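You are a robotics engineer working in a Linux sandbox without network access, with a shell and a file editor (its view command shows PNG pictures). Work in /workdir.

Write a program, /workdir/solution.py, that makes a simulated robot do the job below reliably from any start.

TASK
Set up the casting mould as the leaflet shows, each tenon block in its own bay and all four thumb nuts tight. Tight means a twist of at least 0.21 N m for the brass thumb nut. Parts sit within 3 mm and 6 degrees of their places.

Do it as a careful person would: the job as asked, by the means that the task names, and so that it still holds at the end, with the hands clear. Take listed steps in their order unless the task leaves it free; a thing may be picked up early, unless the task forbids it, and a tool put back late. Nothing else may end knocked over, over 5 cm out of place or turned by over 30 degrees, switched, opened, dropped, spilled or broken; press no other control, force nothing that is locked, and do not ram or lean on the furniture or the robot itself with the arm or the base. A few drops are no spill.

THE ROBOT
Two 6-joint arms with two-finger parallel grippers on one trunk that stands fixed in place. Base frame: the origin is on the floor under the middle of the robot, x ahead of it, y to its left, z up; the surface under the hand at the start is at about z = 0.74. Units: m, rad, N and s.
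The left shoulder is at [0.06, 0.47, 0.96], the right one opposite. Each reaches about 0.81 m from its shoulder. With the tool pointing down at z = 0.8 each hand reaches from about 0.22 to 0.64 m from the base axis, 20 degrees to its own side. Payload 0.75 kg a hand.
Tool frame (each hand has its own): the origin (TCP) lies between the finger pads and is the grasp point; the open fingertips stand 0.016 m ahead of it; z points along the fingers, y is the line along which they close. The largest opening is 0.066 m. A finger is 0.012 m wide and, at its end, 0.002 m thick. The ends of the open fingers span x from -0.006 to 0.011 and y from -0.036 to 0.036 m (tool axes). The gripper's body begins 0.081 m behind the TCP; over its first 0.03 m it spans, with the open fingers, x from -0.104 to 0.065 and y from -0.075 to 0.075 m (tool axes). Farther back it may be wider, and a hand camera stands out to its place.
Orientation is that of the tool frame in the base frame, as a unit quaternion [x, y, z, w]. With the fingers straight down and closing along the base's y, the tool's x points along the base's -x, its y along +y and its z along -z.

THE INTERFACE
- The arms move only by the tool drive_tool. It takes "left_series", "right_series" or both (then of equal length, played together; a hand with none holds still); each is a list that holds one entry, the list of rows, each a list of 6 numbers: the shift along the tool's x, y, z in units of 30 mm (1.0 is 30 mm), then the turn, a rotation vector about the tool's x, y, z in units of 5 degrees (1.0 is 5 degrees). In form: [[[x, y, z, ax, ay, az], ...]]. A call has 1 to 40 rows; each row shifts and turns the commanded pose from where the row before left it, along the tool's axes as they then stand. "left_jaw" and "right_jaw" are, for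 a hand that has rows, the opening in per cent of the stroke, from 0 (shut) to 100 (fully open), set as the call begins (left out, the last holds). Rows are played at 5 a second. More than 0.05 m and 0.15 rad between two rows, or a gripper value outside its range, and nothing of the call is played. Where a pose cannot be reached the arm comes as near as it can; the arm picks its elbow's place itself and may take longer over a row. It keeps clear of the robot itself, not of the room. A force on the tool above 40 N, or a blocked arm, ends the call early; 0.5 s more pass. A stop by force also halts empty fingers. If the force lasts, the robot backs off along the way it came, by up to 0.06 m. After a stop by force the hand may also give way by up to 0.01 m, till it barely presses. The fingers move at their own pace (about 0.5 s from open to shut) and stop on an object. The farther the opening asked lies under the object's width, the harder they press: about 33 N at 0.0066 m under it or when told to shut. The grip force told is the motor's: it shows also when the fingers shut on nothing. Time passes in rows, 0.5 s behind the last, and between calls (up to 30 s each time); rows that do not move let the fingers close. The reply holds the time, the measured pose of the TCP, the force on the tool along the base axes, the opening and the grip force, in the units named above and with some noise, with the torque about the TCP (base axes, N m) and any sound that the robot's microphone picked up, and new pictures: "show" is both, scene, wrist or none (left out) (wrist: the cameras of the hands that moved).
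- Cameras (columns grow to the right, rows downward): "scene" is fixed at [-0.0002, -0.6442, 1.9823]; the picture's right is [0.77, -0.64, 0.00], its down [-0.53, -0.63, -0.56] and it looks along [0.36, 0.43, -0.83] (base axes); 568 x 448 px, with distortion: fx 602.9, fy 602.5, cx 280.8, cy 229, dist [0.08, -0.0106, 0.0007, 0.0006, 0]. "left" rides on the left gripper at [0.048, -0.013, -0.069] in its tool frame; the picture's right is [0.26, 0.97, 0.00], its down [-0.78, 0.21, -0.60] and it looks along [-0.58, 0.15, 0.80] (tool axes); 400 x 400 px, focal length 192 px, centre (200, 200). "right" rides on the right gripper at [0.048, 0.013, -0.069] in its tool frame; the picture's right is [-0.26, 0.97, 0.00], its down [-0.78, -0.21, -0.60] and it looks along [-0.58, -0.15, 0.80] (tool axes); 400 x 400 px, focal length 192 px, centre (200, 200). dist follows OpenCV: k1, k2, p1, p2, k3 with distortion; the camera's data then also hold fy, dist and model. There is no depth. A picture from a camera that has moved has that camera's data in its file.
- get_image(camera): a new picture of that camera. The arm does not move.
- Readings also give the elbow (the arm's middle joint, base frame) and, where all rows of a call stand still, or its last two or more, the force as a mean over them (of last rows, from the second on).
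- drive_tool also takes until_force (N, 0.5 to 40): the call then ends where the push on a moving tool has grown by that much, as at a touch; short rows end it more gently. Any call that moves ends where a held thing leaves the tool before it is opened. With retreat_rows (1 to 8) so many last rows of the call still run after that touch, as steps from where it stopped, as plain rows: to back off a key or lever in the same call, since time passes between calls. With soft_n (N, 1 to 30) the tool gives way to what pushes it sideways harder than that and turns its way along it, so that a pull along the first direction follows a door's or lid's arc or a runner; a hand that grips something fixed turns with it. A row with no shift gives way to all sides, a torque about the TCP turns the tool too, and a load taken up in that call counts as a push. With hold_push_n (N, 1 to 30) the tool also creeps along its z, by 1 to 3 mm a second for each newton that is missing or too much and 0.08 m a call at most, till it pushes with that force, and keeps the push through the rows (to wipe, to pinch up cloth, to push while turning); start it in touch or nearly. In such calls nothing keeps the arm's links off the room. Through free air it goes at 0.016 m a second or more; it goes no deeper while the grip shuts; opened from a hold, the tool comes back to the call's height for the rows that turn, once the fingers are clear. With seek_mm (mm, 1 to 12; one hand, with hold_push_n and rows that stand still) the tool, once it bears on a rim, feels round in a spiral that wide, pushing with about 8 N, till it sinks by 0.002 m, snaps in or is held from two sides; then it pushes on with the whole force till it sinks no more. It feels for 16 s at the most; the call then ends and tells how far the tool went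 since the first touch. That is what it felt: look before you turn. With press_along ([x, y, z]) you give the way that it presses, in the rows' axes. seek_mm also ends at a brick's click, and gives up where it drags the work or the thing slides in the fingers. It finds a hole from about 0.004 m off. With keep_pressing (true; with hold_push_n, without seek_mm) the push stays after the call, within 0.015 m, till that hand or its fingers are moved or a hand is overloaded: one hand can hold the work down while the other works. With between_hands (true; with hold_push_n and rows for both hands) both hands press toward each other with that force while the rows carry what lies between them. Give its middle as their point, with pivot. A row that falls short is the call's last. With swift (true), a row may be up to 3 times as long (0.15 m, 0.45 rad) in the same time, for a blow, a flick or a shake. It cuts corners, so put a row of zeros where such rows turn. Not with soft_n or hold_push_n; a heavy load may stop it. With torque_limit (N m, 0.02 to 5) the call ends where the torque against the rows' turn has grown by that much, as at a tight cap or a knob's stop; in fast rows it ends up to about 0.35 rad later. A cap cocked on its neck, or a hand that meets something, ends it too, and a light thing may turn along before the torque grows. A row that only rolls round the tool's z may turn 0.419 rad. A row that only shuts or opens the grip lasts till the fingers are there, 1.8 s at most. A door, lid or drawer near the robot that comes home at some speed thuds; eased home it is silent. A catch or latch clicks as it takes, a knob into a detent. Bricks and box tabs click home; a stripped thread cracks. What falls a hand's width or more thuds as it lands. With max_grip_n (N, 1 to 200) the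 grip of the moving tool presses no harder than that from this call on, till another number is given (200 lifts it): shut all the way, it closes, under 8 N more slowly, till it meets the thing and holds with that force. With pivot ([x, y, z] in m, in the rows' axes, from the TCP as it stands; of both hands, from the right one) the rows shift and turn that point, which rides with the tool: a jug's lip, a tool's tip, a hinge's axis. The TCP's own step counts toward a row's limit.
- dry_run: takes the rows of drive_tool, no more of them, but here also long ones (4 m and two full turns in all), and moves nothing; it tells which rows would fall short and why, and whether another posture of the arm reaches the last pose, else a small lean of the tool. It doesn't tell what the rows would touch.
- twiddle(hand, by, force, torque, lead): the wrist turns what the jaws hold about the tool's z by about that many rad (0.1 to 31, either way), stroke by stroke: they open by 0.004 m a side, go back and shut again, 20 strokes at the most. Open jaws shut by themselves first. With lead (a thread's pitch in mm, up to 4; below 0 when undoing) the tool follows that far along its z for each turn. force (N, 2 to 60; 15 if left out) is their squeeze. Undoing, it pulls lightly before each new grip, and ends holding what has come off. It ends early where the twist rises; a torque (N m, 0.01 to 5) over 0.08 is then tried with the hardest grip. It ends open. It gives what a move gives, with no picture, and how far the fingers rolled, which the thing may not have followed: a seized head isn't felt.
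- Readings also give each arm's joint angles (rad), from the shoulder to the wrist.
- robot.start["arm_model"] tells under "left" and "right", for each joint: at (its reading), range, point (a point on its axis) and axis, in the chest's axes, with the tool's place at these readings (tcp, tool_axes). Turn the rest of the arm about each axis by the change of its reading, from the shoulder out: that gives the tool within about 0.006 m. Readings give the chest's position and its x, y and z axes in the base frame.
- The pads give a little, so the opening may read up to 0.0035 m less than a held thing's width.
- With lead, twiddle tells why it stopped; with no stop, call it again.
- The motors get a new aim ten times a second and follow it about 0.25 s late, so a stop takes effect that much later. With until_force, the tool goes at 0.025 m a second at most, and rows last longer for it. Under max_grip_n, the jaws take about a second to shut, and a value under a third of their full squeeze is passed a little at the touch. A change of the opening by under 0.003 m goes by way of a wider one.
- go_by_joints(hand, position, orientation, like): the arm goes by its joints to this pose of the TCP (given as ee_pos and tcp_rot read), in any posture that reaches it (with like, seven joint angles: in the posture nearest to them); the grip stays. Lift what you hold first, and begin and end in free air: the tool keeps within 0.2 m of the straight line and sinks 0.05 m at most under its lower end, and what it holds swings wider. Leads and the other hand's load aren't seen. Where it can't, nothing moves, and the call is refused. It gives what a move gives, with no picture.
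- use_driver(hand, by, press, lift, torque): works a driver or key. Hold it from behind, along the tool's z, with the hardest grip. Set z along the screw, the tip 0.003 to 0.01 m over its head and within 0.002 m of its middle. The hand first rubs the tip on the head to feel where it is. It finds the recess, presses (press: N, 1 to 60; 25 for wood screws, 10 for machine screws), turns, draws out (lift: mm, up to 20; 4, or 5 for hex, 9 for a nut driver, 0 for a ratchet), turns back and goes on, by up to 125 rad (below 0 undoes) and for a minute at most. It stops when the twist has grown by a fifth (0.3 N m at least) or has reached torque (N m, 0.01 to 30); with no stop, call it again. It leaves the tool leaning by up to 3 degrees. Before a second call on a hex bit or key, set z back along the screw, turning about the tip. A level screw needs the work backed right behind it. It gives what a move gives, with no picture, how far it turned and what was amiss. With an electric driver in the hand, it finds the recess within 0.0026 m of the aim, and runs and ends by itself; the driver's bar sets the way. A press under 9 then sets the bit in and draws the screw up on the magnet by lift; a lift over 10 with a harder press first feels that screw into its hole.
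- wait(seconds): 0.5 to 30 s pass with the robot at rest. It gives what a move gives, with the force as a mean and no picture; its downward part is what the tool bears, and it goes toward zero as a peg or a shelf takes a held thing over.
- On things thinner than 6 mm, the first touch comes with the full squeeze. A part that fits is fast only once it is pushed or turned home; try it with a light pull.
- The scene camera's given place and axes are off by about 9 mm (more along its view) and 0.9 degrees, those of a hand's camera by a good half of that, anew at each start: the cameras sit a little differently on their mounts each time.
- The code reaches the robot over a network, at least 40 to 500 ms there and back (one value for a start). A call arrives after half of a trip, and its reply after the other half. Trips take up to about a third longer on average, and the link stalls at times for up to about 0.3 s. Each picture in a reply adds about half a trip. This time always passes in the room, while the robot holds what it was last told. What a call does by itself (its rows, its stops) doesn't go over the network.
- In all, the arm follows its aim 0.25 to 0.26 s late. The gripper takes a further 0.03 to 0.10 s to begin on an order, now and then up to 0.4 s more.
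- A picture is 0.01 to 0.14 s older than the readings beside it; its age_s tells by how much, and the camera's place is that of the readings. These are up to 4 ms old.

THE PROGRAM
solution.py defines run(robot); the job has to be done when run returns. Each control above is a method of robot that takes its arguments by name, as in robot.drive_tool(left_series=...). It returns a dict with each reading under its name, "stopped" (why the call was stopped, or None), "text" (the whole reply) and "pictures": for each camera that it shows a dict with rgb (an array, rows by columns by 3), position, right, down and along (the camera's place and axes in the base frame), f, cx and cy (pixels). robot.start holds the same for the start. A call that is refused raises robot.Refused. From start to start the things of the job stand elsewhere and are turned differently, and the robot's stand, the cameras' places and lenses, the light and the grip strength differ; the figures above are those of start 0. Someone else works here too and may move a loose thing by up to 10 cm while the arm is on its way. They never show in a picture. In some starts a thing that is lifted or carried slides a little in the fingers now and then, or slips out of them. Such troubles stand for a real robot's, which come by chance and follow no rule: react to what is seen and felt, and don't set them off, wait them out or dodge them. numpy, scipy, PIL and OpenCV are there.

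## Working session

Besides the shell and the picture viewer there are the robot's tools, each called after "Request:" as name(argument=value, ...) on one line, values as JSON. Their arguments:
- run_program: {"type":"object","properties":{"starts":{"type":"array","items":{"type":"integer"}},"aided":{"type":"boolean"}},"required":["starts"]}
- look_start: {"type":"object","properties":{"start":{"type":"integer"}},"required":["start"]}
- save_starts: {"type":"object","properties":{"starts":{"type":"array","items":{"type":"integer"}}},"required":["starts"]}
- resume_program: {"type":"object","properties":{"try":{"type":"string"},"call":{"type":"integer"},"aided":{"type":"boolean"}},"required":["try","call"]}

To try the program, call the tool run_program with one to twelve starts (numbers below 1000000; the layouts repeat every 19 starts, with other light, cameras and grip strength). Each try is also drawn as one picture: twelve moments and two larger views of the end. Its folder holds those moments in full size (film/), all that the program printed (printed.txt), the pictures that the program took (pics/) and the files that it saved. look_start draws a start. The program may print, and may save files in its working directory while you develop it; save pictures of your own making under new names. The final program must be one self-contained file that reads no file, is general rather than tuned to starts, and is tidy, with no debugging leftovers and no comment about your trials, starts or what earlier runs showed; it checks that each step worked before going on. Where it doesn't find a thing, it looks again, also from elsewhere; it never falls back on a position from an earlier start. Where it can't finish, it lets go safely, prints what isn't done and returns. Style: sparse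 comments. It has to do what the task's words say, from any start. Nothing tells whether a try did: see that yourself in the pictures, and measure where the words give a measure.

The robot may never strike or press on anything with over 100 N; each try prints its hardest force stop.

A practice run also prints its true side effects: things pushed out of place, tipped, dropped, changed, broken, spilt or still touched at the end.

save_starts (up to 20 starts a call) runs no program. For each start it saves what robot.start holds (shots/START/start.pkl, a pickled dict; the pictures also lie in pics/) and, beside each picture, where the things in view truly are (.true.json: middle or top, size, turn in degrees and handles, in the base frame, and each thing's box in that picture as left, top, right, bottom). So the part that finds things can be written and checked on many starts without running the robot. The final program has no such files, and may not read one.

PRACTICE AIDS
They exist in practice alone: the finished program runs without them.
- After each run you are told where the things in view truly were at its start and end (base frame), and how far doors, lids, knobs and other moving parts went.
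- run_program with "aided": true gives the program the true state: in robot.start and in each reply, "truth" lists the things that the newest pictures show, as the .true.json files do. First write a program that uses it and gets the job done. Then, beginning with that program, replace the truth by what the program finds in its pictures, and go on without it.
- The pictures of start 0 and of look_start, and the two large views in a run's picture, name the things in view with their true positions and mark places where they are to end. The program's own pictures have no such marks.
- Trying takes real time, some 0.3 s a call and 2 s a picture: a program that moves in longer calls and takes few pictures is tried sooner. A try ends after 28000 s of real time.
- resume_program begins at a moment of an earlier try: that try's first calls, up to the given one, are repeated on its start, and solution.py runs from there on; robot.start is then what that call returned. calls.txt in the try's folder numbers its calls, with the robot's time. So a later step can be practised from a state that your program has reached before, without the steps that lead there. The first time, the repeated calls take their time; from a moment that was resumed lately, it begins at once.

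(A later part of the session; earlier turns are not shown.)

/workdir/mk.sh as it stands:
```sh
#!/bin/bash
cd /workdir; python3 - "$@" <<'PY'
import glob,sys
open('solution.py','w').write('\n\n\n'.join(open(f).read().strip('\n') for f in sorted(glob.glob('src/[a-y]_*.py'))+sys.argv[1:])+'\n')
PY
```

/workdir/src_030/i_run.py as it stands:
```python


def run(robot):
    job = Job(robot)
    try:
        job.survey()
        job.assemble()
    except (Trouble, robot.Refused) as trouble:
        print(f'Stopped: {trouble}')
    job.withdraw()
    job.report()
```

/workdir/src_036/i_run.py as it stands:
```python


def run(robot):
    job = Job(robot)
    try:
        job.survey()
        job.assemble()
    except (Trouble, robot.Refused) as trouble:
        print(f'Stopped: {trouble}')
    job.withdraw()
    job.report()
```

```bash
cd /workdir; ./mk.sh; wc solution.py; ls -la runs/042_start1900 runs/042_start1915; sed -n 1,370p src/h_job.py
```

```text
  2765  18394 142256 solution.py
runs/042_start1900:
total 32360
drwxr-xr-x   2 agent agent     4096 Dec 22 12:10 .
drwxr-xr-x 172 agent agent     4096 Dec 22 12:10 ..
-rw-r--r--   1 agent agent     9363 Jan  1  1970 calls.txt
-rw-r--r--   1 agent agent  1293806 Jan  1  1970 film.png
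-rw-r--r--   1 agent agent 30388343 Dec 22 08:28 log.pkl
-rw-r--r--   1 agent agent       49 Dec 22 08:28 printed.txt
-rw-r--r--   1 agent agent  1247376 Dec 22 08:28 snaps.pkl
-rw-r--r--   1 agent agent   152307 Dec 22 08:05 solution.py
-rw-r--r--   1 agent agent    18581 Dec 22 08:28 trace.txt

runs/042_start1915:
total 4228
drwxr-xr-x   2 agent agent    4096 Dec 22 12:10 .
drwxr-xr-x 172 agent agent    4096 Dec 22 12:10 ..
-rw-r--r--   1 agent agent   63176 Jan  1  1970 calls.txt
-rw-r--r--   1 agent agent 1263050 Jan  1  1970 film.png
-rw-r--r--   1 agent agent      49 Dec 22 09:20 printed.txt
-rw-r--r--   1 agent agent 2694063 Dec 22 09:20 snaps.pkl
-rw-r--r--   1 agent agent  152307 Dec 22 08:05 solution.py
-rw-r--r--   1 agent agent  134566 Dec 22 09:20 trace.txt

# ---------------------------------------------------------------- the job

# Targets of the first looks, for the left hand: x, y and distance in mm; swing, tilt and roll in degrees.
SURVEY = [(-180, 300, 300, 0, 0, 0), (0, 400, 300, 0, 10, -30), (200, 320, 300, 0, 20, 0), (20, 200, 270, -30, 10, 20),
          (40, 20, 270, 10, 35, 0), (0, 20, 300, -30, 20, -35), (-30, 30, 260, 30, 10, 40), (-170, 20, 300, 20, 0, 0),
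          (-190, 170, 300, 0, 0, 0)]
PECK, PITCH, TIGHT, ASTRIDE = 7 * MM, 1.25 * MM, 0.21, 42
# For entering corner first, along and across a part: how far it dips and how far short it lands (mm).
DIPS = {END_WALL: ((3, 1.7), (2, 1.8)), BAY_WALL: ((3, 1.2), (1.2, 1.8)),
        **dict.fromkeys(BLOCKS, ((2.5, 2.5), (2.5, 2.5)))}
# How far a round part is moved along the line of sight, on which it is seen worst, from one attempt to the next (mm).
GROPING = (0, 0, 0, 2.5, -2.5, 5, 1, -5, 3.5, -1, -3.5, 0, 2, -2)


def is_on_plate(part):
    return (np.abs(apply(inv(PLATE.T), part.T[:3, 3]))[:2] < PLATE.shape.high[:2]).all()


def about_pinch(cov, grip):
    """Covariance of a held part's nudge, given that of one about the point where it is pinched."""
    J = np.eye(6)
    J[:3, 3:] = np.cross(np.eye(3), grip[:3, 3] - PINCH).T
    return J @ cov @ J.T


def squared_up(kind, grip):
    """Where a part lies in the hand once the closing fingers have centred and aligned it."""
    across = grip[1, :3]
    normal = unit(across * [1, 1, 0]) if kind.is_round else np.sign(across) * (np.abs(across) == np.abs(across).max())
    axis = np.cross(grip[:3, :3] @ normal, [0, 1, 0])
    grip = pose(PINCH, rot(unit(axis) * np.arcsin(min(norm(axis), 1)))) @ pose(-PINCH) @ grip
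    grip[1, 3] = 0
    return grip @ pose(R=rot_z(np.arctan2(-grip[1, 0], grip[1, 1]) * kind.is_round))


def corner_first(kind, mouth, way, turn):
    """Poses that dip a corner of a part into its seat, slide it against the seat's corner and set the part level."""
    signs = np.array([(1, 1), (-1, -1), (1, -1), (-1, 1)][turn % 4])
    (dip, short), axes = np.array(DIPS[kind]) * MM * signs, kind.upright(mouth)[:3, :2]
    pushes = (1.0 if kind is BAY_WALL else 2.2, 2.2)
    corner = mouth[:3, 3] + axes @ (signs * kind.half[:2]) - kind.half[2] * UP
    tilt, short, push = np.cross(UP, axes @ (dip / (2 * kind.half[:2]))), axes @ short, axes @ (signs * pushes) * MM
    poses = []
    for depth, share, tilted in ((-3, 0, 1), (-1, 0, 1), (1, 0, 1), (3, 0, 1), (4.5, 0.3, 1), (5.5, 0.65, 1),
                                 (6.5, 1, 1), (8, 1, 1), (9, 0.9, 0.7), (9, 0.7, 0.3), (9, 0.55, 0), (9, 0.5, 0)):
        step = share * (short + push) - short + (min(depth, 1 + 3 * tilted) * (way + UP) - depth * UP) * MM
        poses.append(pose(corner + step, rot(tilted * tilt)) @ pose(-corner) @ mouth)
    return poses


def stirring(mouth, way, turn):
    """Poses that set a part on its studs and stir it about while bearing down."""
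    angles = 2.4 * turn + np.arange(14) * 0.9
    radii = np.sin(np.linspace(0.5, np.pi, 14)) * min(1.2 + 0.3 * turn, 3) * MM
    steps = [depth * MM * way for depth in (-3, -1, 1, 3, 5)]
    steps += [PECK * way + radius * rot_z(angle)[0] for angle, radius in zip(angles, radii)]
    return [shifted(mouth, step) for step in steps + [PECK * way - depth * MM * UP for depth in (1.5, 3)]]


class Job:
    def __init__(self, robot):
        self.robot, self.world, self.steps = robot, World(), leaflet_steps()
        self.seats = [seat for step in self.steps for seat in step]
        self.arms, self.mishap = [Arm(robot, name) for name in ('left', 'right')], np.zeros(3)
        self.sway, self.searches = collections.defaultdict(float), collections.Counter()
        self.setbacks = (Trouble, robot.Refused, np.linalg.LinAlgError)

    # ------------------------------------------------ moving and looking

    def other(self, arm):
        return self.arms[arm is self.arms[0]]

    def loads(self, *arms):
        return [Body(arm.held.shape, arm.tool() @ arm.grip) for arm in arms if arm.held]

    def travel(self, arm, end, jaw=None):
        """Go to a posture. The other arm makes way if it is near the route, or near what lies below its end."""
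        other, low = self.other(arm), arm.solve(shifted(arm.tool(end), -0.07 * UP))
        if min(room_at(arm, q, 66, other.bodies()) for q in (end, low)) > 0.025 and self.move(arm, end, jaw):
            return
        parked = self.move(other, PARKED) or self.move(arm, PARKED) and self.move(other, PARKED)
        if not (parked and self.move_round(arm, end, jaw)):
            raise Trouble(f'no clear way for the {arm.name} arm')

    def move_round(self, arm, end, jaw):
        """Go to a posture, if need be by way of the parked one. Gives whether there was a way."""
        return self.move(arm, end, jaw) or self.move(arm, PARKED) and self.move(arm, end, jaw)

    def move(self, arm, end, jaw=None):
        """Go to a posture if there is a clear way. Gives whether there was."""
        if arm.unanchored > 120:
            with contextlib.suppress(self.robot.Refused):
                arm.anchor(arm.q - lag(arm.q, -1))
        if np.allclose(arm.wanted, end):
            return True
        other = self.other(arm)
        scene = self.world.scene() + other.bodies() + self.loads(other)
        stations = route(arm, arm.q, end, arm.opening if jaw is None else jaw, scene)
        if stations is None:
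            return False
        stations = [arm.wanted] + stations
        arm.drift, arm.trim, arm.landings = np.eye(4), np.zeros(6), 0
        arm.follow([q for a, b in zip(stations, stations[1:]) for q in ramp(a, b)] + [end], jaw)
        return True

    def look(self, *arms, play=2.5):
        """Take pictures with the hands' cameras, and learn from them where the hands and the first one's load are.

        Where the plate may have slid farther than usual, the parts that hide it help to find it."""
        views, plates, scene = [], [], self.world.scene()
        clamped = play > 2.5 and all(seat.part for seat in self.steps[3])
        fitted = [seat.part for seat in self.seats if clamped and seat.part and seat.kind not in BLOCKS + [WASHER]]
        for arm in arms:
            view, other = arm.picture(), self.other(arm)
            bodies = scene + other.bodies() + self.loads(other)
            if play > 5:
                self.seek_plate(arm, view, bodies, fitted)
            arm.add_fix(view, arm.place_view(view, bodies, play, fitted)[0])
            views, plates = views + [view], plates + [PLATE.T.copy()]
        for arm, view, plate in zip(arms, views, plates):
            view.T = PLATE.T @ inv(plate) @ view.T
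            arm.drift = view.T @ inv(arm.camera(view.q)[0])
        for seat in self.seats:
            if seat.part:
                seat.part.T = seat.T
        for arm, view in zip(arms, views):
            view.hand = [Body(view.hand[0].shape, arm.tool())] + self.other(arm).bodies()
            view.sort_colours(scene + self.loads(*self.arms))
        if arms[0].held:
            self.check_hold(arms[0], views)
        for view in views:
            view.hand += self.loads(*self.arms)
        return views

    def seek_plate(self, arm, view, scene, fitted):
        """Try the plate at places all round, in case it has been shoved too far to be followed."""
        start, found = PLATE.T.copy(), []
        for x, y, yaw in itertools.product((0, -20, 20), (0, -20, 20), (0, -9, 9)):
            PLATE.T[:] = start @ placed(x, y, 0, yaw)
            found.append((arm.place_view(view, scene, 8, fitted)[1] + 0.07 * (not found), PLATE.T.copy()))
            if found[0][0] > 0.55:
                break
        fit, T = max(found, key=lambda entry: entry[0])
        PLATE.T[:] = T if fit > 0.33 else start

    def check_hold(self, arm, views):
        """Find how the held part lies in the fingers: about as before, turned between the pads, or slid."""
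        part, tool, found = arm.held, arm.tool(), []
        turn = np.kron(np.eye(2), tool[:3, :3])
        if arm.opening < arm.width - 5:
            raise Trouble(f'the {part.kind.name} has slipped out of the fingers')
        for shift, angle in ((0.9, 1.0), (1.0, 7), (4.5, 7)):
            part.T = tool @ arm.hold
            cov = about_pinch(spread((shift, 0.4, shift), (0.5, angle, 0.5)), arm.hold)
            fit = locate_body(part, views, self.world.scene() + [part], turn @ cov @ turn.T)[1]
            found.append((fit, part.kind.nearest(part.T, tool @ arm.hold)))
        best = np.argmax(self.world.judge(part, views, *zip(*found)) - np.array([0, 0.06, 0.09]) / len(views) ** 2)
        part.fit, part.T = found[best]
        backward = part.kind is END_WALL and self.world.check_slots(part, views)
        arm.grip = inv(tool) @ part.T
        if best or backward:
            arm.hold = arm.grip

    def watch(self, arm, sights, postures, across):
        """Post the other arm where it sees some points while this one works in some postures. Gives who can look."""
        other = self.other(arm)
        scene = self.world.scene() + [body for q in postures for body in arm.bodies(q)]
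        line = other.camera(other.q)[0][:3, 3] - np.mean(sights, 0)
        near = norm(line) < 0.33 and abs(unit(line) @ across) < 0.45
        if near and room_at(other, other.q, 66, scene) > 0.02 and in_sight(other, other.q, sights, scene) == 1:
            return arm, other
        swing, rolls = (12 if other.name == 'left' else -12) * DEG, np.array([0, -50, 50]) * DEG
        q = viewpoint(other, sights, (0.24, 0.28, 0.33, 0.39), scene, swing, 10 * DEG, rolls, across)
        if q is not None and self.move_round(other, q, 66):
            return arm, other
        self.move(other, PARKED)
        return (arm,)

    def overview(self):
        """The scene camera's picture, with what the dark arms hide now filled in from the first one."""
        first = self.robot.start['pictures']['scene']['rgb']
        picture = self.robot.get_image(camera='scene')['pictures']['scene']
        lighter = cv2.blur(first.sum(2) / (picture['rgb'].sum(2) + 1.0), (3, 3)) > 1.1
        return {**picture, 'rgb': np.where(lighter[..., None], first, picture['rgb'])}

    def survey(self):
        """Find the tray, calibrate both arms on it, and find the leaflet and the parts."""
        for arm in self.arms:
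            arm.anchor(PARKED)
            arm.wanted = PARKED
        tries = [(*find_tray(picture), picture) for picture in (self.overview(), self.robot.start['pictures']['scene'])]
        frame, _, picture = tries[0] if tries[0][1] > 0.8 * tries[1][1] else tries[1]
        above, ROOM.T = Sight(picture), inv(frame)
        above.T = inv(frame) @ above.T
        locate_camera(above, FURNITURE, spread(10, 0.9))
        above.sort_colours(FURNITURE)
        self.world.find_leaflet([above])
        views = []
        for arm in self.arms:
            arm.origin = inv(frame) @ arm.shoulder
        for arm, side in zip(self.arms, (1, -1)):
            taken = []
            for x, y, distance, swing, tilt, roll in SURVEY:
                q = viewpoint(arm, np.array([(x, side * y, 0)]) * MM, [distance * MM], FURNITURE,
                              side * swing * DEG, tilt * DEG, [side * roll * DEG])
                if q is not None:
                    self.travel(arm, q, 66)
                    taken.append(arm.picture())
            if arm.calibrate(taken) < 4:
                raise Trouble(f'the {arm.name} camera does not find the tray')
            self.move(arm, PARKED)
            views += taken
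        ROOM.T = shifted(ROOM.T, np.mean([arm.errors[6:9] for arm in self.arms], 0))
        for view in views:
            view.sort_colours(FURNITURE)
        self.world.find_leaflet(views + [above])
        self.world.check_racks(views + [above])
        for view in views:
            self.world.absorb(view)
        self.world.review(views)
        return views

    # ------------------------------------------------ taking and putting down

    def vacancy(self, part, *first):
        return next(seat for seat in [*first, *self.seats] if seat.kind is part.kind and not seat.part)

    def choose(self, seat):
        """The loose part that is easiest to bring to a seat, and the plan for it. Strays on the plate come first."""
        strays = [part for part in self.world.parts if part.seat is None and is_on_plate(part)]
        for part in sorted(strays, key=lambda part: part.kind is seat.kind):
            plan = plan_for(self.arms, part, self.vacancy(part, seat), self.world.scene(part))
            if plan:
                return plan, part
        if not self.world.loose(seat.kind) and self.searches[seat.kind] < 2:
            self.search(seat.kind)
            self.searches[seat.kind] += not self.world.loose(seat.kind)
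        parts = sorted(self.world.loose(seat.kind), key=lambda part: norm(part.T[:3, 3] - seat.T[:3, 3]))
        for quick in (True, False):
            plans = [(plan_for(self.arms, part, seat, self.world.scene(part), quick), part) for part in parts]
            plans = [(plan, part) for plan, part in plans if plan and (plan.cost < 4 or not quick)]
            if plans:
                return min(plans, key=lambda entry: entry[0].cost)
        raise Trouble(f'no {seat.kind.name} is found within reach')

    def approach(self, seat):
        """Hover over a part for a seat, once a close look agrees with the plan. Gives both."""
        for _ in range(5):
            plan, part = self.choose(seat)
            expected, above = part.T, shifted(plan.tool, HOVER * UP)
            room = min(clearance(hand_at(above, jaw), STUD_BODIES) for jaw in np.linspace(plan.opening, 66, 9))
            self.travel(plan.arm, plan.arm.solve(above), 66 if room > 6 * MM else plan.opening)
            view, = self.look(plan.arm)
            there = self.world.confirm(part, view)
            self.world.absorb(view, part)
            self.world.prune()
            if there and part in self.world.parts:
                part.T = part.kind.nearest(part.T, expected)
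                plan.tool, change = part.T @ inv(expected) @ plan.tool, gap(expected, part.T)
                room = hand_room(plan.tool, plan.opening, self.world.scene(), MM)
                fits = room > (-2 if plan.is_awkward else 0.2) * MM and np.isfinite(strain(plan.arm.solve(plan.tool)))
                if fits and norm(change[:3]) < 0.015 and norm(change[3:]) < 0.2:
                    return plan, part
                part.T = part.kind.upright(part.T)
        raise Trouble(f'the {seat.kind.name} is not where it seemed to be')

    def poise(self, plan, part):
        """Bring the fingertips to just above a part. Gives the height of its top and the tool's pose."""
        top = part.T[2, 3] + part.kind.depth(-part.T[:3, :3])
        over = shifted(plan.tool, (top + 5 * MM - apply(plan.tool, TIPS)[:, 2].min()) * UP)
        plan.arm.set_jaw(plan.opening, 1)
        plan.arm.land(over, TIPS, 1.2 * MM, 4)
        return top, over

    def shove(self, plan, part):
        """Slide a part along. The fingertip begins slowly and bearing down, so as to drop into a narrow gap."""
        arm, way = plan.arm, unit(plan.shove)
        self.poise(plan, part)
        for along, lower, step in ((-1, 0, 4), (-1, 5, 2.5), (6, 5, 1), (10, 2, 2)):
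            arm.glide(shifted(plan.tool, (along * way - lower * UP) * MM), step * MM)
        part.T, part.views, part.misses = shifted(part.T, plan.shove), [], 0
        arm.glide(shifted(plan.tool, plan.shove + 3 * MM * way - 2 * MM * UP), 4 * MM)
        arm.glide(shifted(plan.tool, plan.shove + HOVER * UP), 7 * MM)

    def take(self, plan, part):
        """Get the fingers down round a part, close them, lift it and look how it is held."""
        arm, kind = plan.arm, part.kind
        part.misses += 1
        top, over = self.poise(plan, part)

        def height():
            return apply(arm.tool(), PINCH)[2] - apply(plan.tool, PINCH)[2]

        spare = np.clip(top - apply(plan.tool, PINCH)[2] - 2.5 * MM, 2.5 * MM, 7 * MM)
        for tries, highest in enumerate((2.5 * MM, spare, spare)):
            arm.glide(plan.tool, 4 * MM)
            if height() > 0.7 * MM:
                arm.press(min(height(), 4 * MM))
            if plan.is_awkward:
                arm.press(np.clip(2 * height(), 0, 6 * MM))
                break
            astray = arm.miss(shifted(plan.tool, height() * UP), TIPS)
            if astray < (2.1 + 0.7 * tries) * MM and -2.5 * MM < height() < highest:
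                break
            if height() > spare + 2.5 * MM or tries == 2:
                raise Trouble(f'the fingers did not get down round the {kind.name}')
            arm.landings = 1
            arm.correct(plan.tool)
            arm.glide(over, 6 * MM)
            arm.descend(over)
        tool = arm.tool()
        arm.set_jaw(0, 3)
        if not plan.width - 4.5 < arm.opening < plan.opening - 4:
            arm.set_jaw(plan.opening)
            raise Trouble(f'the fingers did not close on the {kind.name}')
        self.world.parts.remove(part)
        arm.held, arm.width, part.misses = part, plan.width, 0
        arm.hold = arm.grip = squared_up(kind, inv(tool) @ part.T)
        arm.rise(HOVER + 0.015 * is_on_plate(part), 9 * MM)
        self.look(arm)

    def hand_over(self, giver, seat):
        """Pass a part that lay flat to the other hand, which takes it by its faces. Gives whether that can fit it."""
        taker, part, width = self.other(giver), giver.held, 2 * seat.kind.half[1] / MM
        where, grasp, direct = meeting(giver, taker, seat, self.world.scene())
        self.travel(giver, giver.solve(where @ inv(giver.grip)))
        standoff = taker.solve(where @ grasp @ pose(-0.06 * UP))
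        if not self.move_round(taker, standoff, width + 22):
            raise Trouble(f'no clear way for the {taker.name} arm')
        self.look(giver, taker)
        tool = giver.tool() @ giver.grip @ grasp
        taker.land(tool @ pose(-0.025 * UP), TIPS, 2 * MM, 3, way=tool[:3, 2])
        taker.glide(tool, 5 * MM)
        grip = inv(taker.tool()) @ giver.tool() @ giver.grip
        taker.set_jaw(0, 3)
        if not width - 4.5 < taker.opening < width + 4:
            taker.set_jaw(width + 22)
            taker.glide(tool @ pose(-0.06 * UP), 8 * MM)
            raise Trouble(f'the other hand did not close on the {part.kind.name}')
        giver.held, taker.held, taker.width = None, part, width
        taker.hold = taker.grip = squared_up(part.kind, grip)
        giver.set_jaw(66, 3)
        giver.glide(giver.tool(giver.wanted) @ pose(-0.07 * UP), 8 * MM)
        self.look(taker, giver)
        return direct

    def let_go(self, arm, opening, rise=HOVER):
        """Open the fingers and lift them clear. Gives the part, which is in the world again."""
        part = arm.held
        part.T, part.views, part.racked = arm.tool() @ arm.grip, [], False
        arm.relax()
        arm.set_jaw(opening)
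        arm.held = None
        self.world.parts.append(part)
        arm.rise(rise)
        return part

    def put_down(self, arm, stop):
        """Set the held part on a free spot, as near as may be to the pose `stop`."""
        kind = arm.held.kind
        site = staging_site([arm], kind, self.world.scene(), 0.6 * MM, inv(arm.grip)[None])
        if stop is not None:
            site.cost[0, :, 0] += [norm(gap(stop, kind.nearest(T, stop)) * np.repeat([60, 8], 3)) for T in site.poses]
        k = site.best(0, 0, arm.width) if len(site.poses) else None
        if k is None:
            raise Trouble(f'no place to put the {kind.name} down')
        self.travel(arm, arm.solve(shifted(site.tool(k, 0), 0.025 * UP)))
        self.look(arm)
        tool = site.poses[k] @ inv(arm.grip)
```

```bash
cd /workdir; sed -n 371,740p src/h_job.py; cat src/i_run.py
```

```text
        arm.land(shifted(tool, 6 * MM * UP), TIPS, 2 * MM, 2)
        arm.press(0.009)
        part = self.let_go(arm, site.allows(k, 0))
        part.T = kind.upright(lying_flat(kind, part.T, Ground(self.world.scene(part), part.T[:3, 3])))

    # ------------------------------------------------ fitting

    def sunk(self, arm, seat):
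        """How far the corners of the held part's underside are past the mouth of its seat."""
        kind = seat.kind
        underside = kind.half * CORNERS[::2] * ((0.4, 0.4, 1) if kind.is_round else 1)
        corners = apply(kind.upright(arm.tool() @ arm.grip), underside)
        return seat.T[2, 3] - kind.half[2] + seat.entry - corners[:, 2]

    def follow_slots(self, seat, views):
        """The end walls have play in their grooves: aim a bay wall at its slots as they stand."""
        ends = []
        for end in self.steps[1]:
            end.part.T = end.T.copy()
            locate_body(end.part, views, self.world.scene(), spread((0.5, 0.6, 0.1), (1.0, 0.1, 0.3)))
            slot = min(SLOTS, key=lambda x: abs(apply(end.T, [x * MM, 0, 0])[0] - seat.T[0, 3]))
            ends.append(apply(end.part.T, np.array([slot, 1.6, 23]) * MM))
        along = ends[1] - ends[0]
        seat.place = inv(PLATE.T) @ pose((*np.mean(ends, 0)[:2], seat.T[2, 3]), rot_z(np.arctan2(along[1], along[0])))

    def release_pose(self, arm, seat):
        """Where the held part is to be let go, the pose in which it meets its seat's mouth, and the jaw's opening."""
        now = arm.tool() @ arm.grip
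        for margin in (0.4 * MM, -1.2 * MM):
            site = seat_site([arm], seat, self.world.scene(), margin, inv(arm.grip)[None])
            if norm(now[:2, 3] - seat.T[:2, 3]) < 0.02:
                site.cost[0, :, 0] += [3 * norm(gap(now, T)[3:]) for T in site.poses]
            k = site.best(0, 0, arm.width)
            if k is not None:
                goal = site.poses[k]
                rise = seat.T[2, 3] + seat.entry - goal[2, 3]
                return goal, shifted(goal, rise * seat.kind.upright(goal)[:3, 2]), site.allows(k, 0)
        raise Trouble(f'the {seat.kind.name} cannot be put in as it is held')

    def peck(self, arm, seat, mouth, attempt):
        """Bring the held part to its seat's mouth and work it in under a light push."""
        kind, to_tool = seat.kind, inv(arm.grip)
        way = arm.give(mouth @ to_tool, mouth[:3, 3] - kind.half[2] * UP)
        for turn in range(attempt, attempt + 4):
            moves = corner_first(kind, mouth, way, turn) if kind in DIPS else stirring(mouth, way, turn)
            q = arm.solve(moves[0] @ to_tool)
            easy = strain(q) < strain(arm.solve(mouth @ to_tool)) + 0.5
            if easy and clearance(hand_at(moves[0] @ to_tool, arm.width), self.world.scene(), MM) > 0:
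                break
        else:
            moves = stirring(mouth, way, attempt)
        arm.land(moves[0] @ to_tool, apply(arm.grip, kind.half * [(-1, 0, -1), (1, 0, -1)]), 1.3 * MM, 3, way=way)
        sway = self.sway[arm] * PLATE.T[:3, 1] * (kind is BAY_WALL)
        with contextlib.suppress(Halted):
            arm.follow([arm.solve(shifted(T, -min(k / 6, 1) * sway) @ to_tool) for k, T in enumerate(moves)][1:])

    def hang_in(self, arm, seat, goal, mouth, eyes):
        """Whether a bay wall hangs in both its slots. If it is pushed along them, it may have left one."""
        for push in (5 * MM, 0):
            sunk, astray = self.sunk(arm, seat), gap(mouth, arm.tool() @ arm.grip)[:3] @ PLATE.T[:3, 1]
            if push and sunk.max() > 3 * MM:
                self.sway[arm] = np.clip(self.sway[arm] + 0.5 * np.clip(astray, -4 * MM, 4 * MM), -4 * MM, 4 * MM)
            if sunk.min() < 3 * MM or max(abs(astray), np.ptp(sunk)) > 3.5 * MM:
                break
            if sunk.min() > min(6.5 * MM, mouth[2, 3] - goal[2, 3] - 1.5 * MM):
                return True
            if push:
                arm.press(push)
                self.look(*eyes)
        return False

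    def slide_in(self, arm, seat, goal, mouth, eyes):
        """Take a part that has entered on down in steps, while all of it follows. Gives whether it did."""
        kind, way, depth = seat.kind, unit(gap(mouth, goal)[:3]), norm(gap(mouth, goal)[:3])
        least = 1.5 * MM if kind.is_round else 0.52 * min(PECK, depth)
        for sent in {BAR: [0.021, depth], WASHER: [0.014, depth], NUT: [depth + 4 * MM]}.get(kind, []) + [None]:
            sunk, astray = self.sunk(arm, seat), gap(mouth, arm.tool() @ arm.grip)[:3] * [1, 1, 0]
            if (sunk.min() + sunk.mean()) / 2 < least or norm(astray) > 8 * MM:
                return False
            if sent is None or sunk.min() > depth - 1.5 * MM:
                return True
            arm.trim = arm.trim + 0.5 * (arm.solve(shifted(arm.tool(), -astray.clip(-5 * MM, 5 * MM))) - arm.q)
            arm.glide(shifted(mouth, sent * way) @ inv(arm.grip), 4 * MM)
            self.look(*eyes)
            least = 0.52 * min(sent, depth)

    def hover(self, arm, seat):
        """Hold a part over its seat, with the other arm watching if that helps. Gives who can look."""
        goal, mouth, _ = self.release_pose(arm, seat)
        kind, tools = seat.kind, np.array([shifted(mouth, 0.022 * UP), shifted(mouth, 0.05 * UP), goal]) @ inv(arm.grip)
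        self.travel(arm, arm.solve(tools[0]))
        sights = apply(kind.upright(mouth), kind.half * [(-0.9, 0, 0.3), (0.9, 0, 0.3), (0, 0, -1)])
        across = unit(arm.camera(arm.q)[0][:3, 3] - mouth[:3, 3]) if kind.is_round else mouth[:3, 0]
        return (arm,) if kind in BLOCKS else self.watch(arm, sights, arm.solve(tools), across)

    def insert(self, arm, seat):
        """Work the held part into its seat, let go once it is seen to be in, and check it again."""
        eyes = None
        for attempt in range(len(GROPING)):
            goal, mouth, opening = self.release_pose(arm, seat)
            if seat.kind.is_round:
                outward = unit((mouth[:3, 3] - arm.camera(arm.q)[0][:3, 3]) * [1, 1, 0])
                goal, mouth = (shifted(T, GROPING[attempt] * MM * outward) for T in (goal, mouth))
            off = gap(arm.tool() @ arm.grip, mouth)
            if eyes is None or norm(off[:2]) > 0.012 or norm(off[3:]) > 0.3:
                eyes = self.hover(arm, seat)
            else:
                self.peck(arm, seat, mouth, attempt)
            before, views = inv(PLATE.T), self.look(*eyes)
            goal, mouth = PLATE.T @ before @ np.array([goal, mouth])
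            if (self.hang_in if seat.kind is BAY_WALL else self.slide_in)(arm, seat, goal, mouth, eyes):
                part = self.let_go(arm, opening, HOVER + (mouth[2, 3] - goal[2, 3]) / 2)
                views = self.look(*eyes)
                self.check_seat(seat, part, views)
                for end in self.steps[1] * (seat.kind is BAY_WALL):
                    self.check_seat(end, end.part, views)
                return
            if self.sunk(arm, seat).max() > -5 * MM:
                arm.glide(shifted(arm.tool(), (self.sunk(arm, seat).max() + 9 * MM) * UP), 4 * MM)
                views = self.look(*eyes)
            if seat.kind is BAY_WALL:
                self.follow_slots(seat, views)
        raise Trouble(f'the {seat.kind.name} does not go in')

    def check_seat(self, seat, part, views):
        if self.world.is_seated(part, seat, views):
            part.T, part.seat, seat.part = seat.T.copy(), seat, part
        else:
            part.views, self.mishap = views, seat.T[:3, 3]
            seat.clear()
            if self.world.coverage_in(part, views) < 0.45:
                self.world.parts.remove(part)

    def fill(self, seat):
        """Bring a part nearer to a seat, or into it. An end wall can only go in once the bay walls are out."""
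        for bay in self.steps[2] * (seat.kind is END_WALL):
            bay.clear()
        plan, part = self.approach(seat)
        if plan.shove is not None:
            self.shove(plan, part)
            return
        self.take(plan, part)
        arm, direct = plan.arm, plan.direct
        if part.kind in (END_WALL, BAY_WALL, BAR) and abs(arm.grip[1, 2]) > 0.7:
            arm, direct = self.other(arm), self.hand_over(arm, self.vacancy(part, seat))
        if direct and part.kind is seat.kind:
            self.insert(arm, seat)
        else:
            self.put_down(arm, plan.stop)

    # ------------------------------------------------ turning the nuts

    def gauge(self, arm, seat):
        """Look how far a nut has come down its stud. Gives the gap that is left above its washer."""
        part, views, found = seat.part, self.look(arm, play=4), []
        for lower in (0, 1.5 * MM):
            part.T = shifted(seat.T, -lower * UP)
            found.append((locate_body(part, views, self.world.scene(), spread((0.3, 0.3, 1.5), 0.2))[1], part.T))
        fit, part.T = max(found, key=lambda entry: entry[0])
        if fit < 0.25 and self.world.coverage_in(part, views) < 0.5:
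            raise Trouble('the nut does not show on its stud')
        if fit > 0.2:
            seat.place[2, 3] = part.T[2, 3]
        return seat.place[2, 3] - NUT_DOWN * MM

    def straddle(self, stroke, attitudes):
        """Bring the open fingers down on both sides of a nut, and rehearse the sweep."""
        arm, other = stroke.arm, self.other(stroke.arm)
        self.travel(arm, arm.solve(shifted(stroke.tools(attitudes)[0], 0.035 * UP)), ASTRIDE)
        if min(room_at(arm, q, ASTRIDE, other.bodies()) for q in arm.solve(stroke.tools(attitudes))) < 0.025:
            self.travel(other, PARKED)
        self.gauge(arm, stroke.seat)
        arm.land(stroke.tools(attitudes)[0], TIPS, 1.2 * MM, 4)
        stroke.idle = np.mean([self.sweep(stroke, attitudes, ASTRIDE) for _ in range(2)])

    def sweep(self, stroke, attitudes, jaw, **options):
        """Set the fingers to `jaw` mm, turn, open them and swing back. Gives the twist at the end of the turn."""
        arm, tools = stroke.arm, stroke.tools(attitudes)
        bearing = np.array([shifted(T, -min(k / 2, 1) * (stroke.veer + 1.5 * MM * UP)) for k, T in enumerate(tools)])
        arm.follow([arm.wanted] * 2 + list(arm.solve(bearing)), jaw, **options)
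        twist = arm.twist()
        if jaw == ASTRIDE:
            off = apply(arm.tool(), PINCH) - apply(tools[-1], PINCH) + 1.5 * MM * UP
            stroke.veer = (stroke.veer + 0.7 * off).clip(-6 * MM, 6 * MM)
        arm.follow([arm.wanted] + list(arm.solve(tools[::-1])), ASTRIDE)
        arm.landings = 2
        arm.correct(tools[0])
        return twist

    def turn(self, stroke, attitudes, count, jaw, **options):
        """Turn a nut through the first `count` attitudes, once the fingers stand well about it. Gives its twist."""
        arm = stroke.arm
        if arm.miss(stroke.tools(attitudes)[0], TIPS) > 3 * MM:
            self.sweep(stroke, attitudes, ASTRIDE)
        if arm.miss(stroke.tools(attitudes)[0], TIPS) > 4.5 * MM or np.abs(arm.trim).max() > 0.035:
            arm.rise(0.03)
            self.straddle(stroke, attitudes)
        return self.sweep(stroke, attitudes[:count], jaw, **options) - stroke.idle

    def run_down(self, seat):
        """Spin a nut down till it nearly bears; any farther would lever up the other end of its bar."""
        stroke = Stroke(self.arms, seat, self.world.scene(seat.part))
        arm, stalls = stroke.arm, 0
        self.straddle(stroke, stroke.long)
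        left = self.gauge(arm, seat) - 0.8 * MM
        while left > 0.2 * MM:
            steps = int(np.ceil(min(left, PITCH) / PITCH * 2 * np.pi / stroke.STEP))
            for done in range(0, steps, len(stroke.long) - 1):
                self.turn(stroke, stroke.long, steps - done + 1, 26)
            before, left = left, self.gauge(arm, seat) - 0.8 * MM
            stalls = stalls + 1 if before - left < 0.3 * min(before, PITCH) else 0
            if stalls > 1 and left < 2.5 * MM:
                break
            if stalls > 2:
                seat.clear()
                raise Trouble('the nut does not run down its stud')
        seat.stage = 1
        arm.rise(HOVER)

    def tighten(self, seat):
        """Turn a nut in short sweeps with the full grip, till ample twist is felt repeatedly or it goes no farther.

        If a near nut comes tight all at once, its bar was still free to tip, and the far nut is tried again."""
        stroke = Stroke(self.arms, seat, self.world.scene(seat.part))
        arm, twists, signs, stalls = stroke.arm, [], 0, 0
        self.straddle(stroke, stroke.short)
        gaps = [self.gauge(arm, seat)]
        while signs < 3 and stalls < 4:
            if len(gaps) > 40:
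                raise Trouble('the nut does not get tight')
            try:
                twists.append(self.turn(stroke, stroke.short, 6 - stalls, 0, torque_limit=TIGHT + 0.06))
                signs += twists[-1] > TIGHT + 0.08
            except Resisted:
                twists.append(TIGHT + 0.06)
                signs += 2
                arm.set_jaw(ASTRIDE, 3)
                if signs < 3:
                    arm.glide(shifted(arm.tool(), 0.03 * UP), 7 * MM)
                    self.straddle(stroke, stroke.short)
            gaps.append(self.gauge(arm, seat))
            stalls += len(gaps) > 14 and np.mean(gaps[-9:-6]) - np.mean(gaps[-3:]) < 0.25 * MM
        seat.stage, seat.twist = 2, max(twists)
        far = self.steps[-1][self.steps[-1].index(seat) % 2]
        rising = [0] + twists[:np.argmax(np.array(twists) >= min(seat.twist, TIGHT))]
        if far is not seat and np.mean(rising[-3:]) < 0.12:
            far.stage = min(far.stage, 1)
        arm.rise(HOVER)

    # ------------------------------------------------ putting things right

    def look_at(self, spot, swing=0.0, play=2.5):
        """Take in the things round a point with a hand that can see it. Gives the view, or None."""
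        def cost(arm):
            return norm(arm.base[:3, 3] - spot) + np.sign(arm.base[1, 3]) * swing / 4

        for arm in sorted(self.arms, key=cost):
            q = viewpoint(arm, spot[None], (0.22, 0.27, 0.33), self.world.scene(), swing, 15 * DEG,
                          np.array([0, -40, 40]) * DEG)
            if q is not None:
                self.travel(arm, q, 66)
                view, = self.look(arm, play=play)
                self.world.absorb(view)
                self.world.prune()
                return view
        return None

    def search(self, kind, reach=9.0):
        """Look about within `reach` of where something went amiss, until no part of a kind is missing."""
        spots = [np.array([x, y, 0]) * MM for x in (-190, 0, 190) for y in (-480, -320, -160, 0, 160, 320)]
        spots = sorted([self.mishap] + spots, key=lambda spot: norm(spot - self.mishap))
        for swing, spot in itertools.product(np.array([0, 40, -40]) * DEG, spots):
            if kind not in self.world.missing():
                return
            if norm((spot - self.mishap)[:2]) > reach:
                continue
            known, level = list(self.world.parts), level_under(np.r_[spot[:2], 0.2], self.world.scene(LEAFLET))
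            view = self.look_at(np.r_[spot[:2], max(level, 0)], swing)
            for part in [part for part in self.world.parts if part not in known]:
                views = [view, self.look_at(part.T[:3, 3], swing - np.sign(swing + 0.1) * 45 * DEG) or view]
                if part in self.world.parts:
                    self.world.review(views, [part])

    def inspect(self):
        """Check, from two sides, where the plate lies and the parts on it that nothing holds in yet."""
        blocks, ends, bays, bars, _, nuts = self.steps
        seats = [seat for step, cover in ((blocks, bays), (ends + bays, bars))
                 if not any(seat.part for seat in cover) for seat in step]
        seats = [seat for seat in seats + nuts if seat.part and not seat.stage]
        views = [self.look_at(0.05 * UP, swing * DEG, play) for swing, play in ((-25, 8), (25, 2.5))]
        for seat in seats * any(views):
            self.check_seat(seat, seat.part, list(filter(None, views)))

    def back_off(self, arm):
        """Lift a hand clear of what is near it. If its load holds it back, that is let go."""
        if arm.held and arm.opening < arm.width - 5:
            arm.held = None
        if not arm.held and (arm.opening < 5 or arm.reply[f'{arm.name}_grip_force'] > 5):
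            arm.set_jaw(arm.opening + 12)
        for _ in range(4):
            if room_at(arm, arm.q, arm.opening, self.world.scene()) > 0.015:
                break
            try:
                arm.glide(shifted(arm.tool(), 0.022 * UP), 6 * MM)
            except Trouble:
                if arm.held and arm.opening > arm.width - 5:
                    self.let_go(arm, arm.width + 8)
                raise

    def recover(self):
        """After a mishap: free the hands, put their loads down, check the mould and look for what is lost."""
        for arm in self.arms:
            self.back_off(arm)
        for arm in self.arms:
            if arm.held:
                self.look(arm)
                self.put_down(arm, None)
        self.inspect()
        for kind in self.world.missing():
            self.search(kind, 0.15)

    def to_do(self):
        """What is left to do, in order, as pairs of an action and a seat."""
        tasks, nuts = [], self.steps[-1]
        for seat in self.seats:
            tasks += [(self.fill, seat)] * (not seat.part) + [(self.run_down, seat)] * (seat in nuts and not seat.stage)
        return tasks + [(self.tighten, seat) for seat in nuts if seat.stage < 2]

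    def attempt(self, action, *seat):
        """Gives whether an action went through."""
        try:
            action(*seat)
            return True
        except self.setbacks as trouble:
            print(*seat, trouble, sep=': ')
            return False

    def assemble(self, patience=12):
        """Do the steps in their order, taking stock after each mishap, till one has been tried too often."""
        tries = collections.Counter()
        while self.to_do():
            task = self.to_do()[0]
            tries[task] += 1
            if tries[task] > patience:
                return
            if not self.attempt(*task):
                self.mishap = min((arm.tool()[:3, 3] for arm in self.arms), key=lambda place: place[2])
                if not any(self.attempt(self.recover) for _ in range(6)):
                    return

    def withdraw(self):
        """Leave both hands empty and clear of the work."""
        for arm in self.arms * 2:
            with contextlib.suppress(*self.setbacks):
                self.back_off(arm)
                if arm.held:
                    self.put_down(arm, None)
                self.move(arm, PARKED)

    def report(self):
        for seat in self.seats:
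            if not seat.part:
                print(f'Not done: the {seat} is not in place.')
            elif seat.kind is NUT and seat.stage < 2:
                print(f'Not done: the {seat} is not tight.')
            elif seat.kind is NUT:
                sign = f'{seat.twist:.2f} N m were read' if seat.twist >= TIGHT else 'the full grip turns it no more'
                print(f'The {seat} is tight: {sign}.')


def run(robot):
    job = Job(robot)
    if any(job.attempt(job.survey) for _ in range(3)):
        job.assemble()
    job.withdraw()
    job.report()
```

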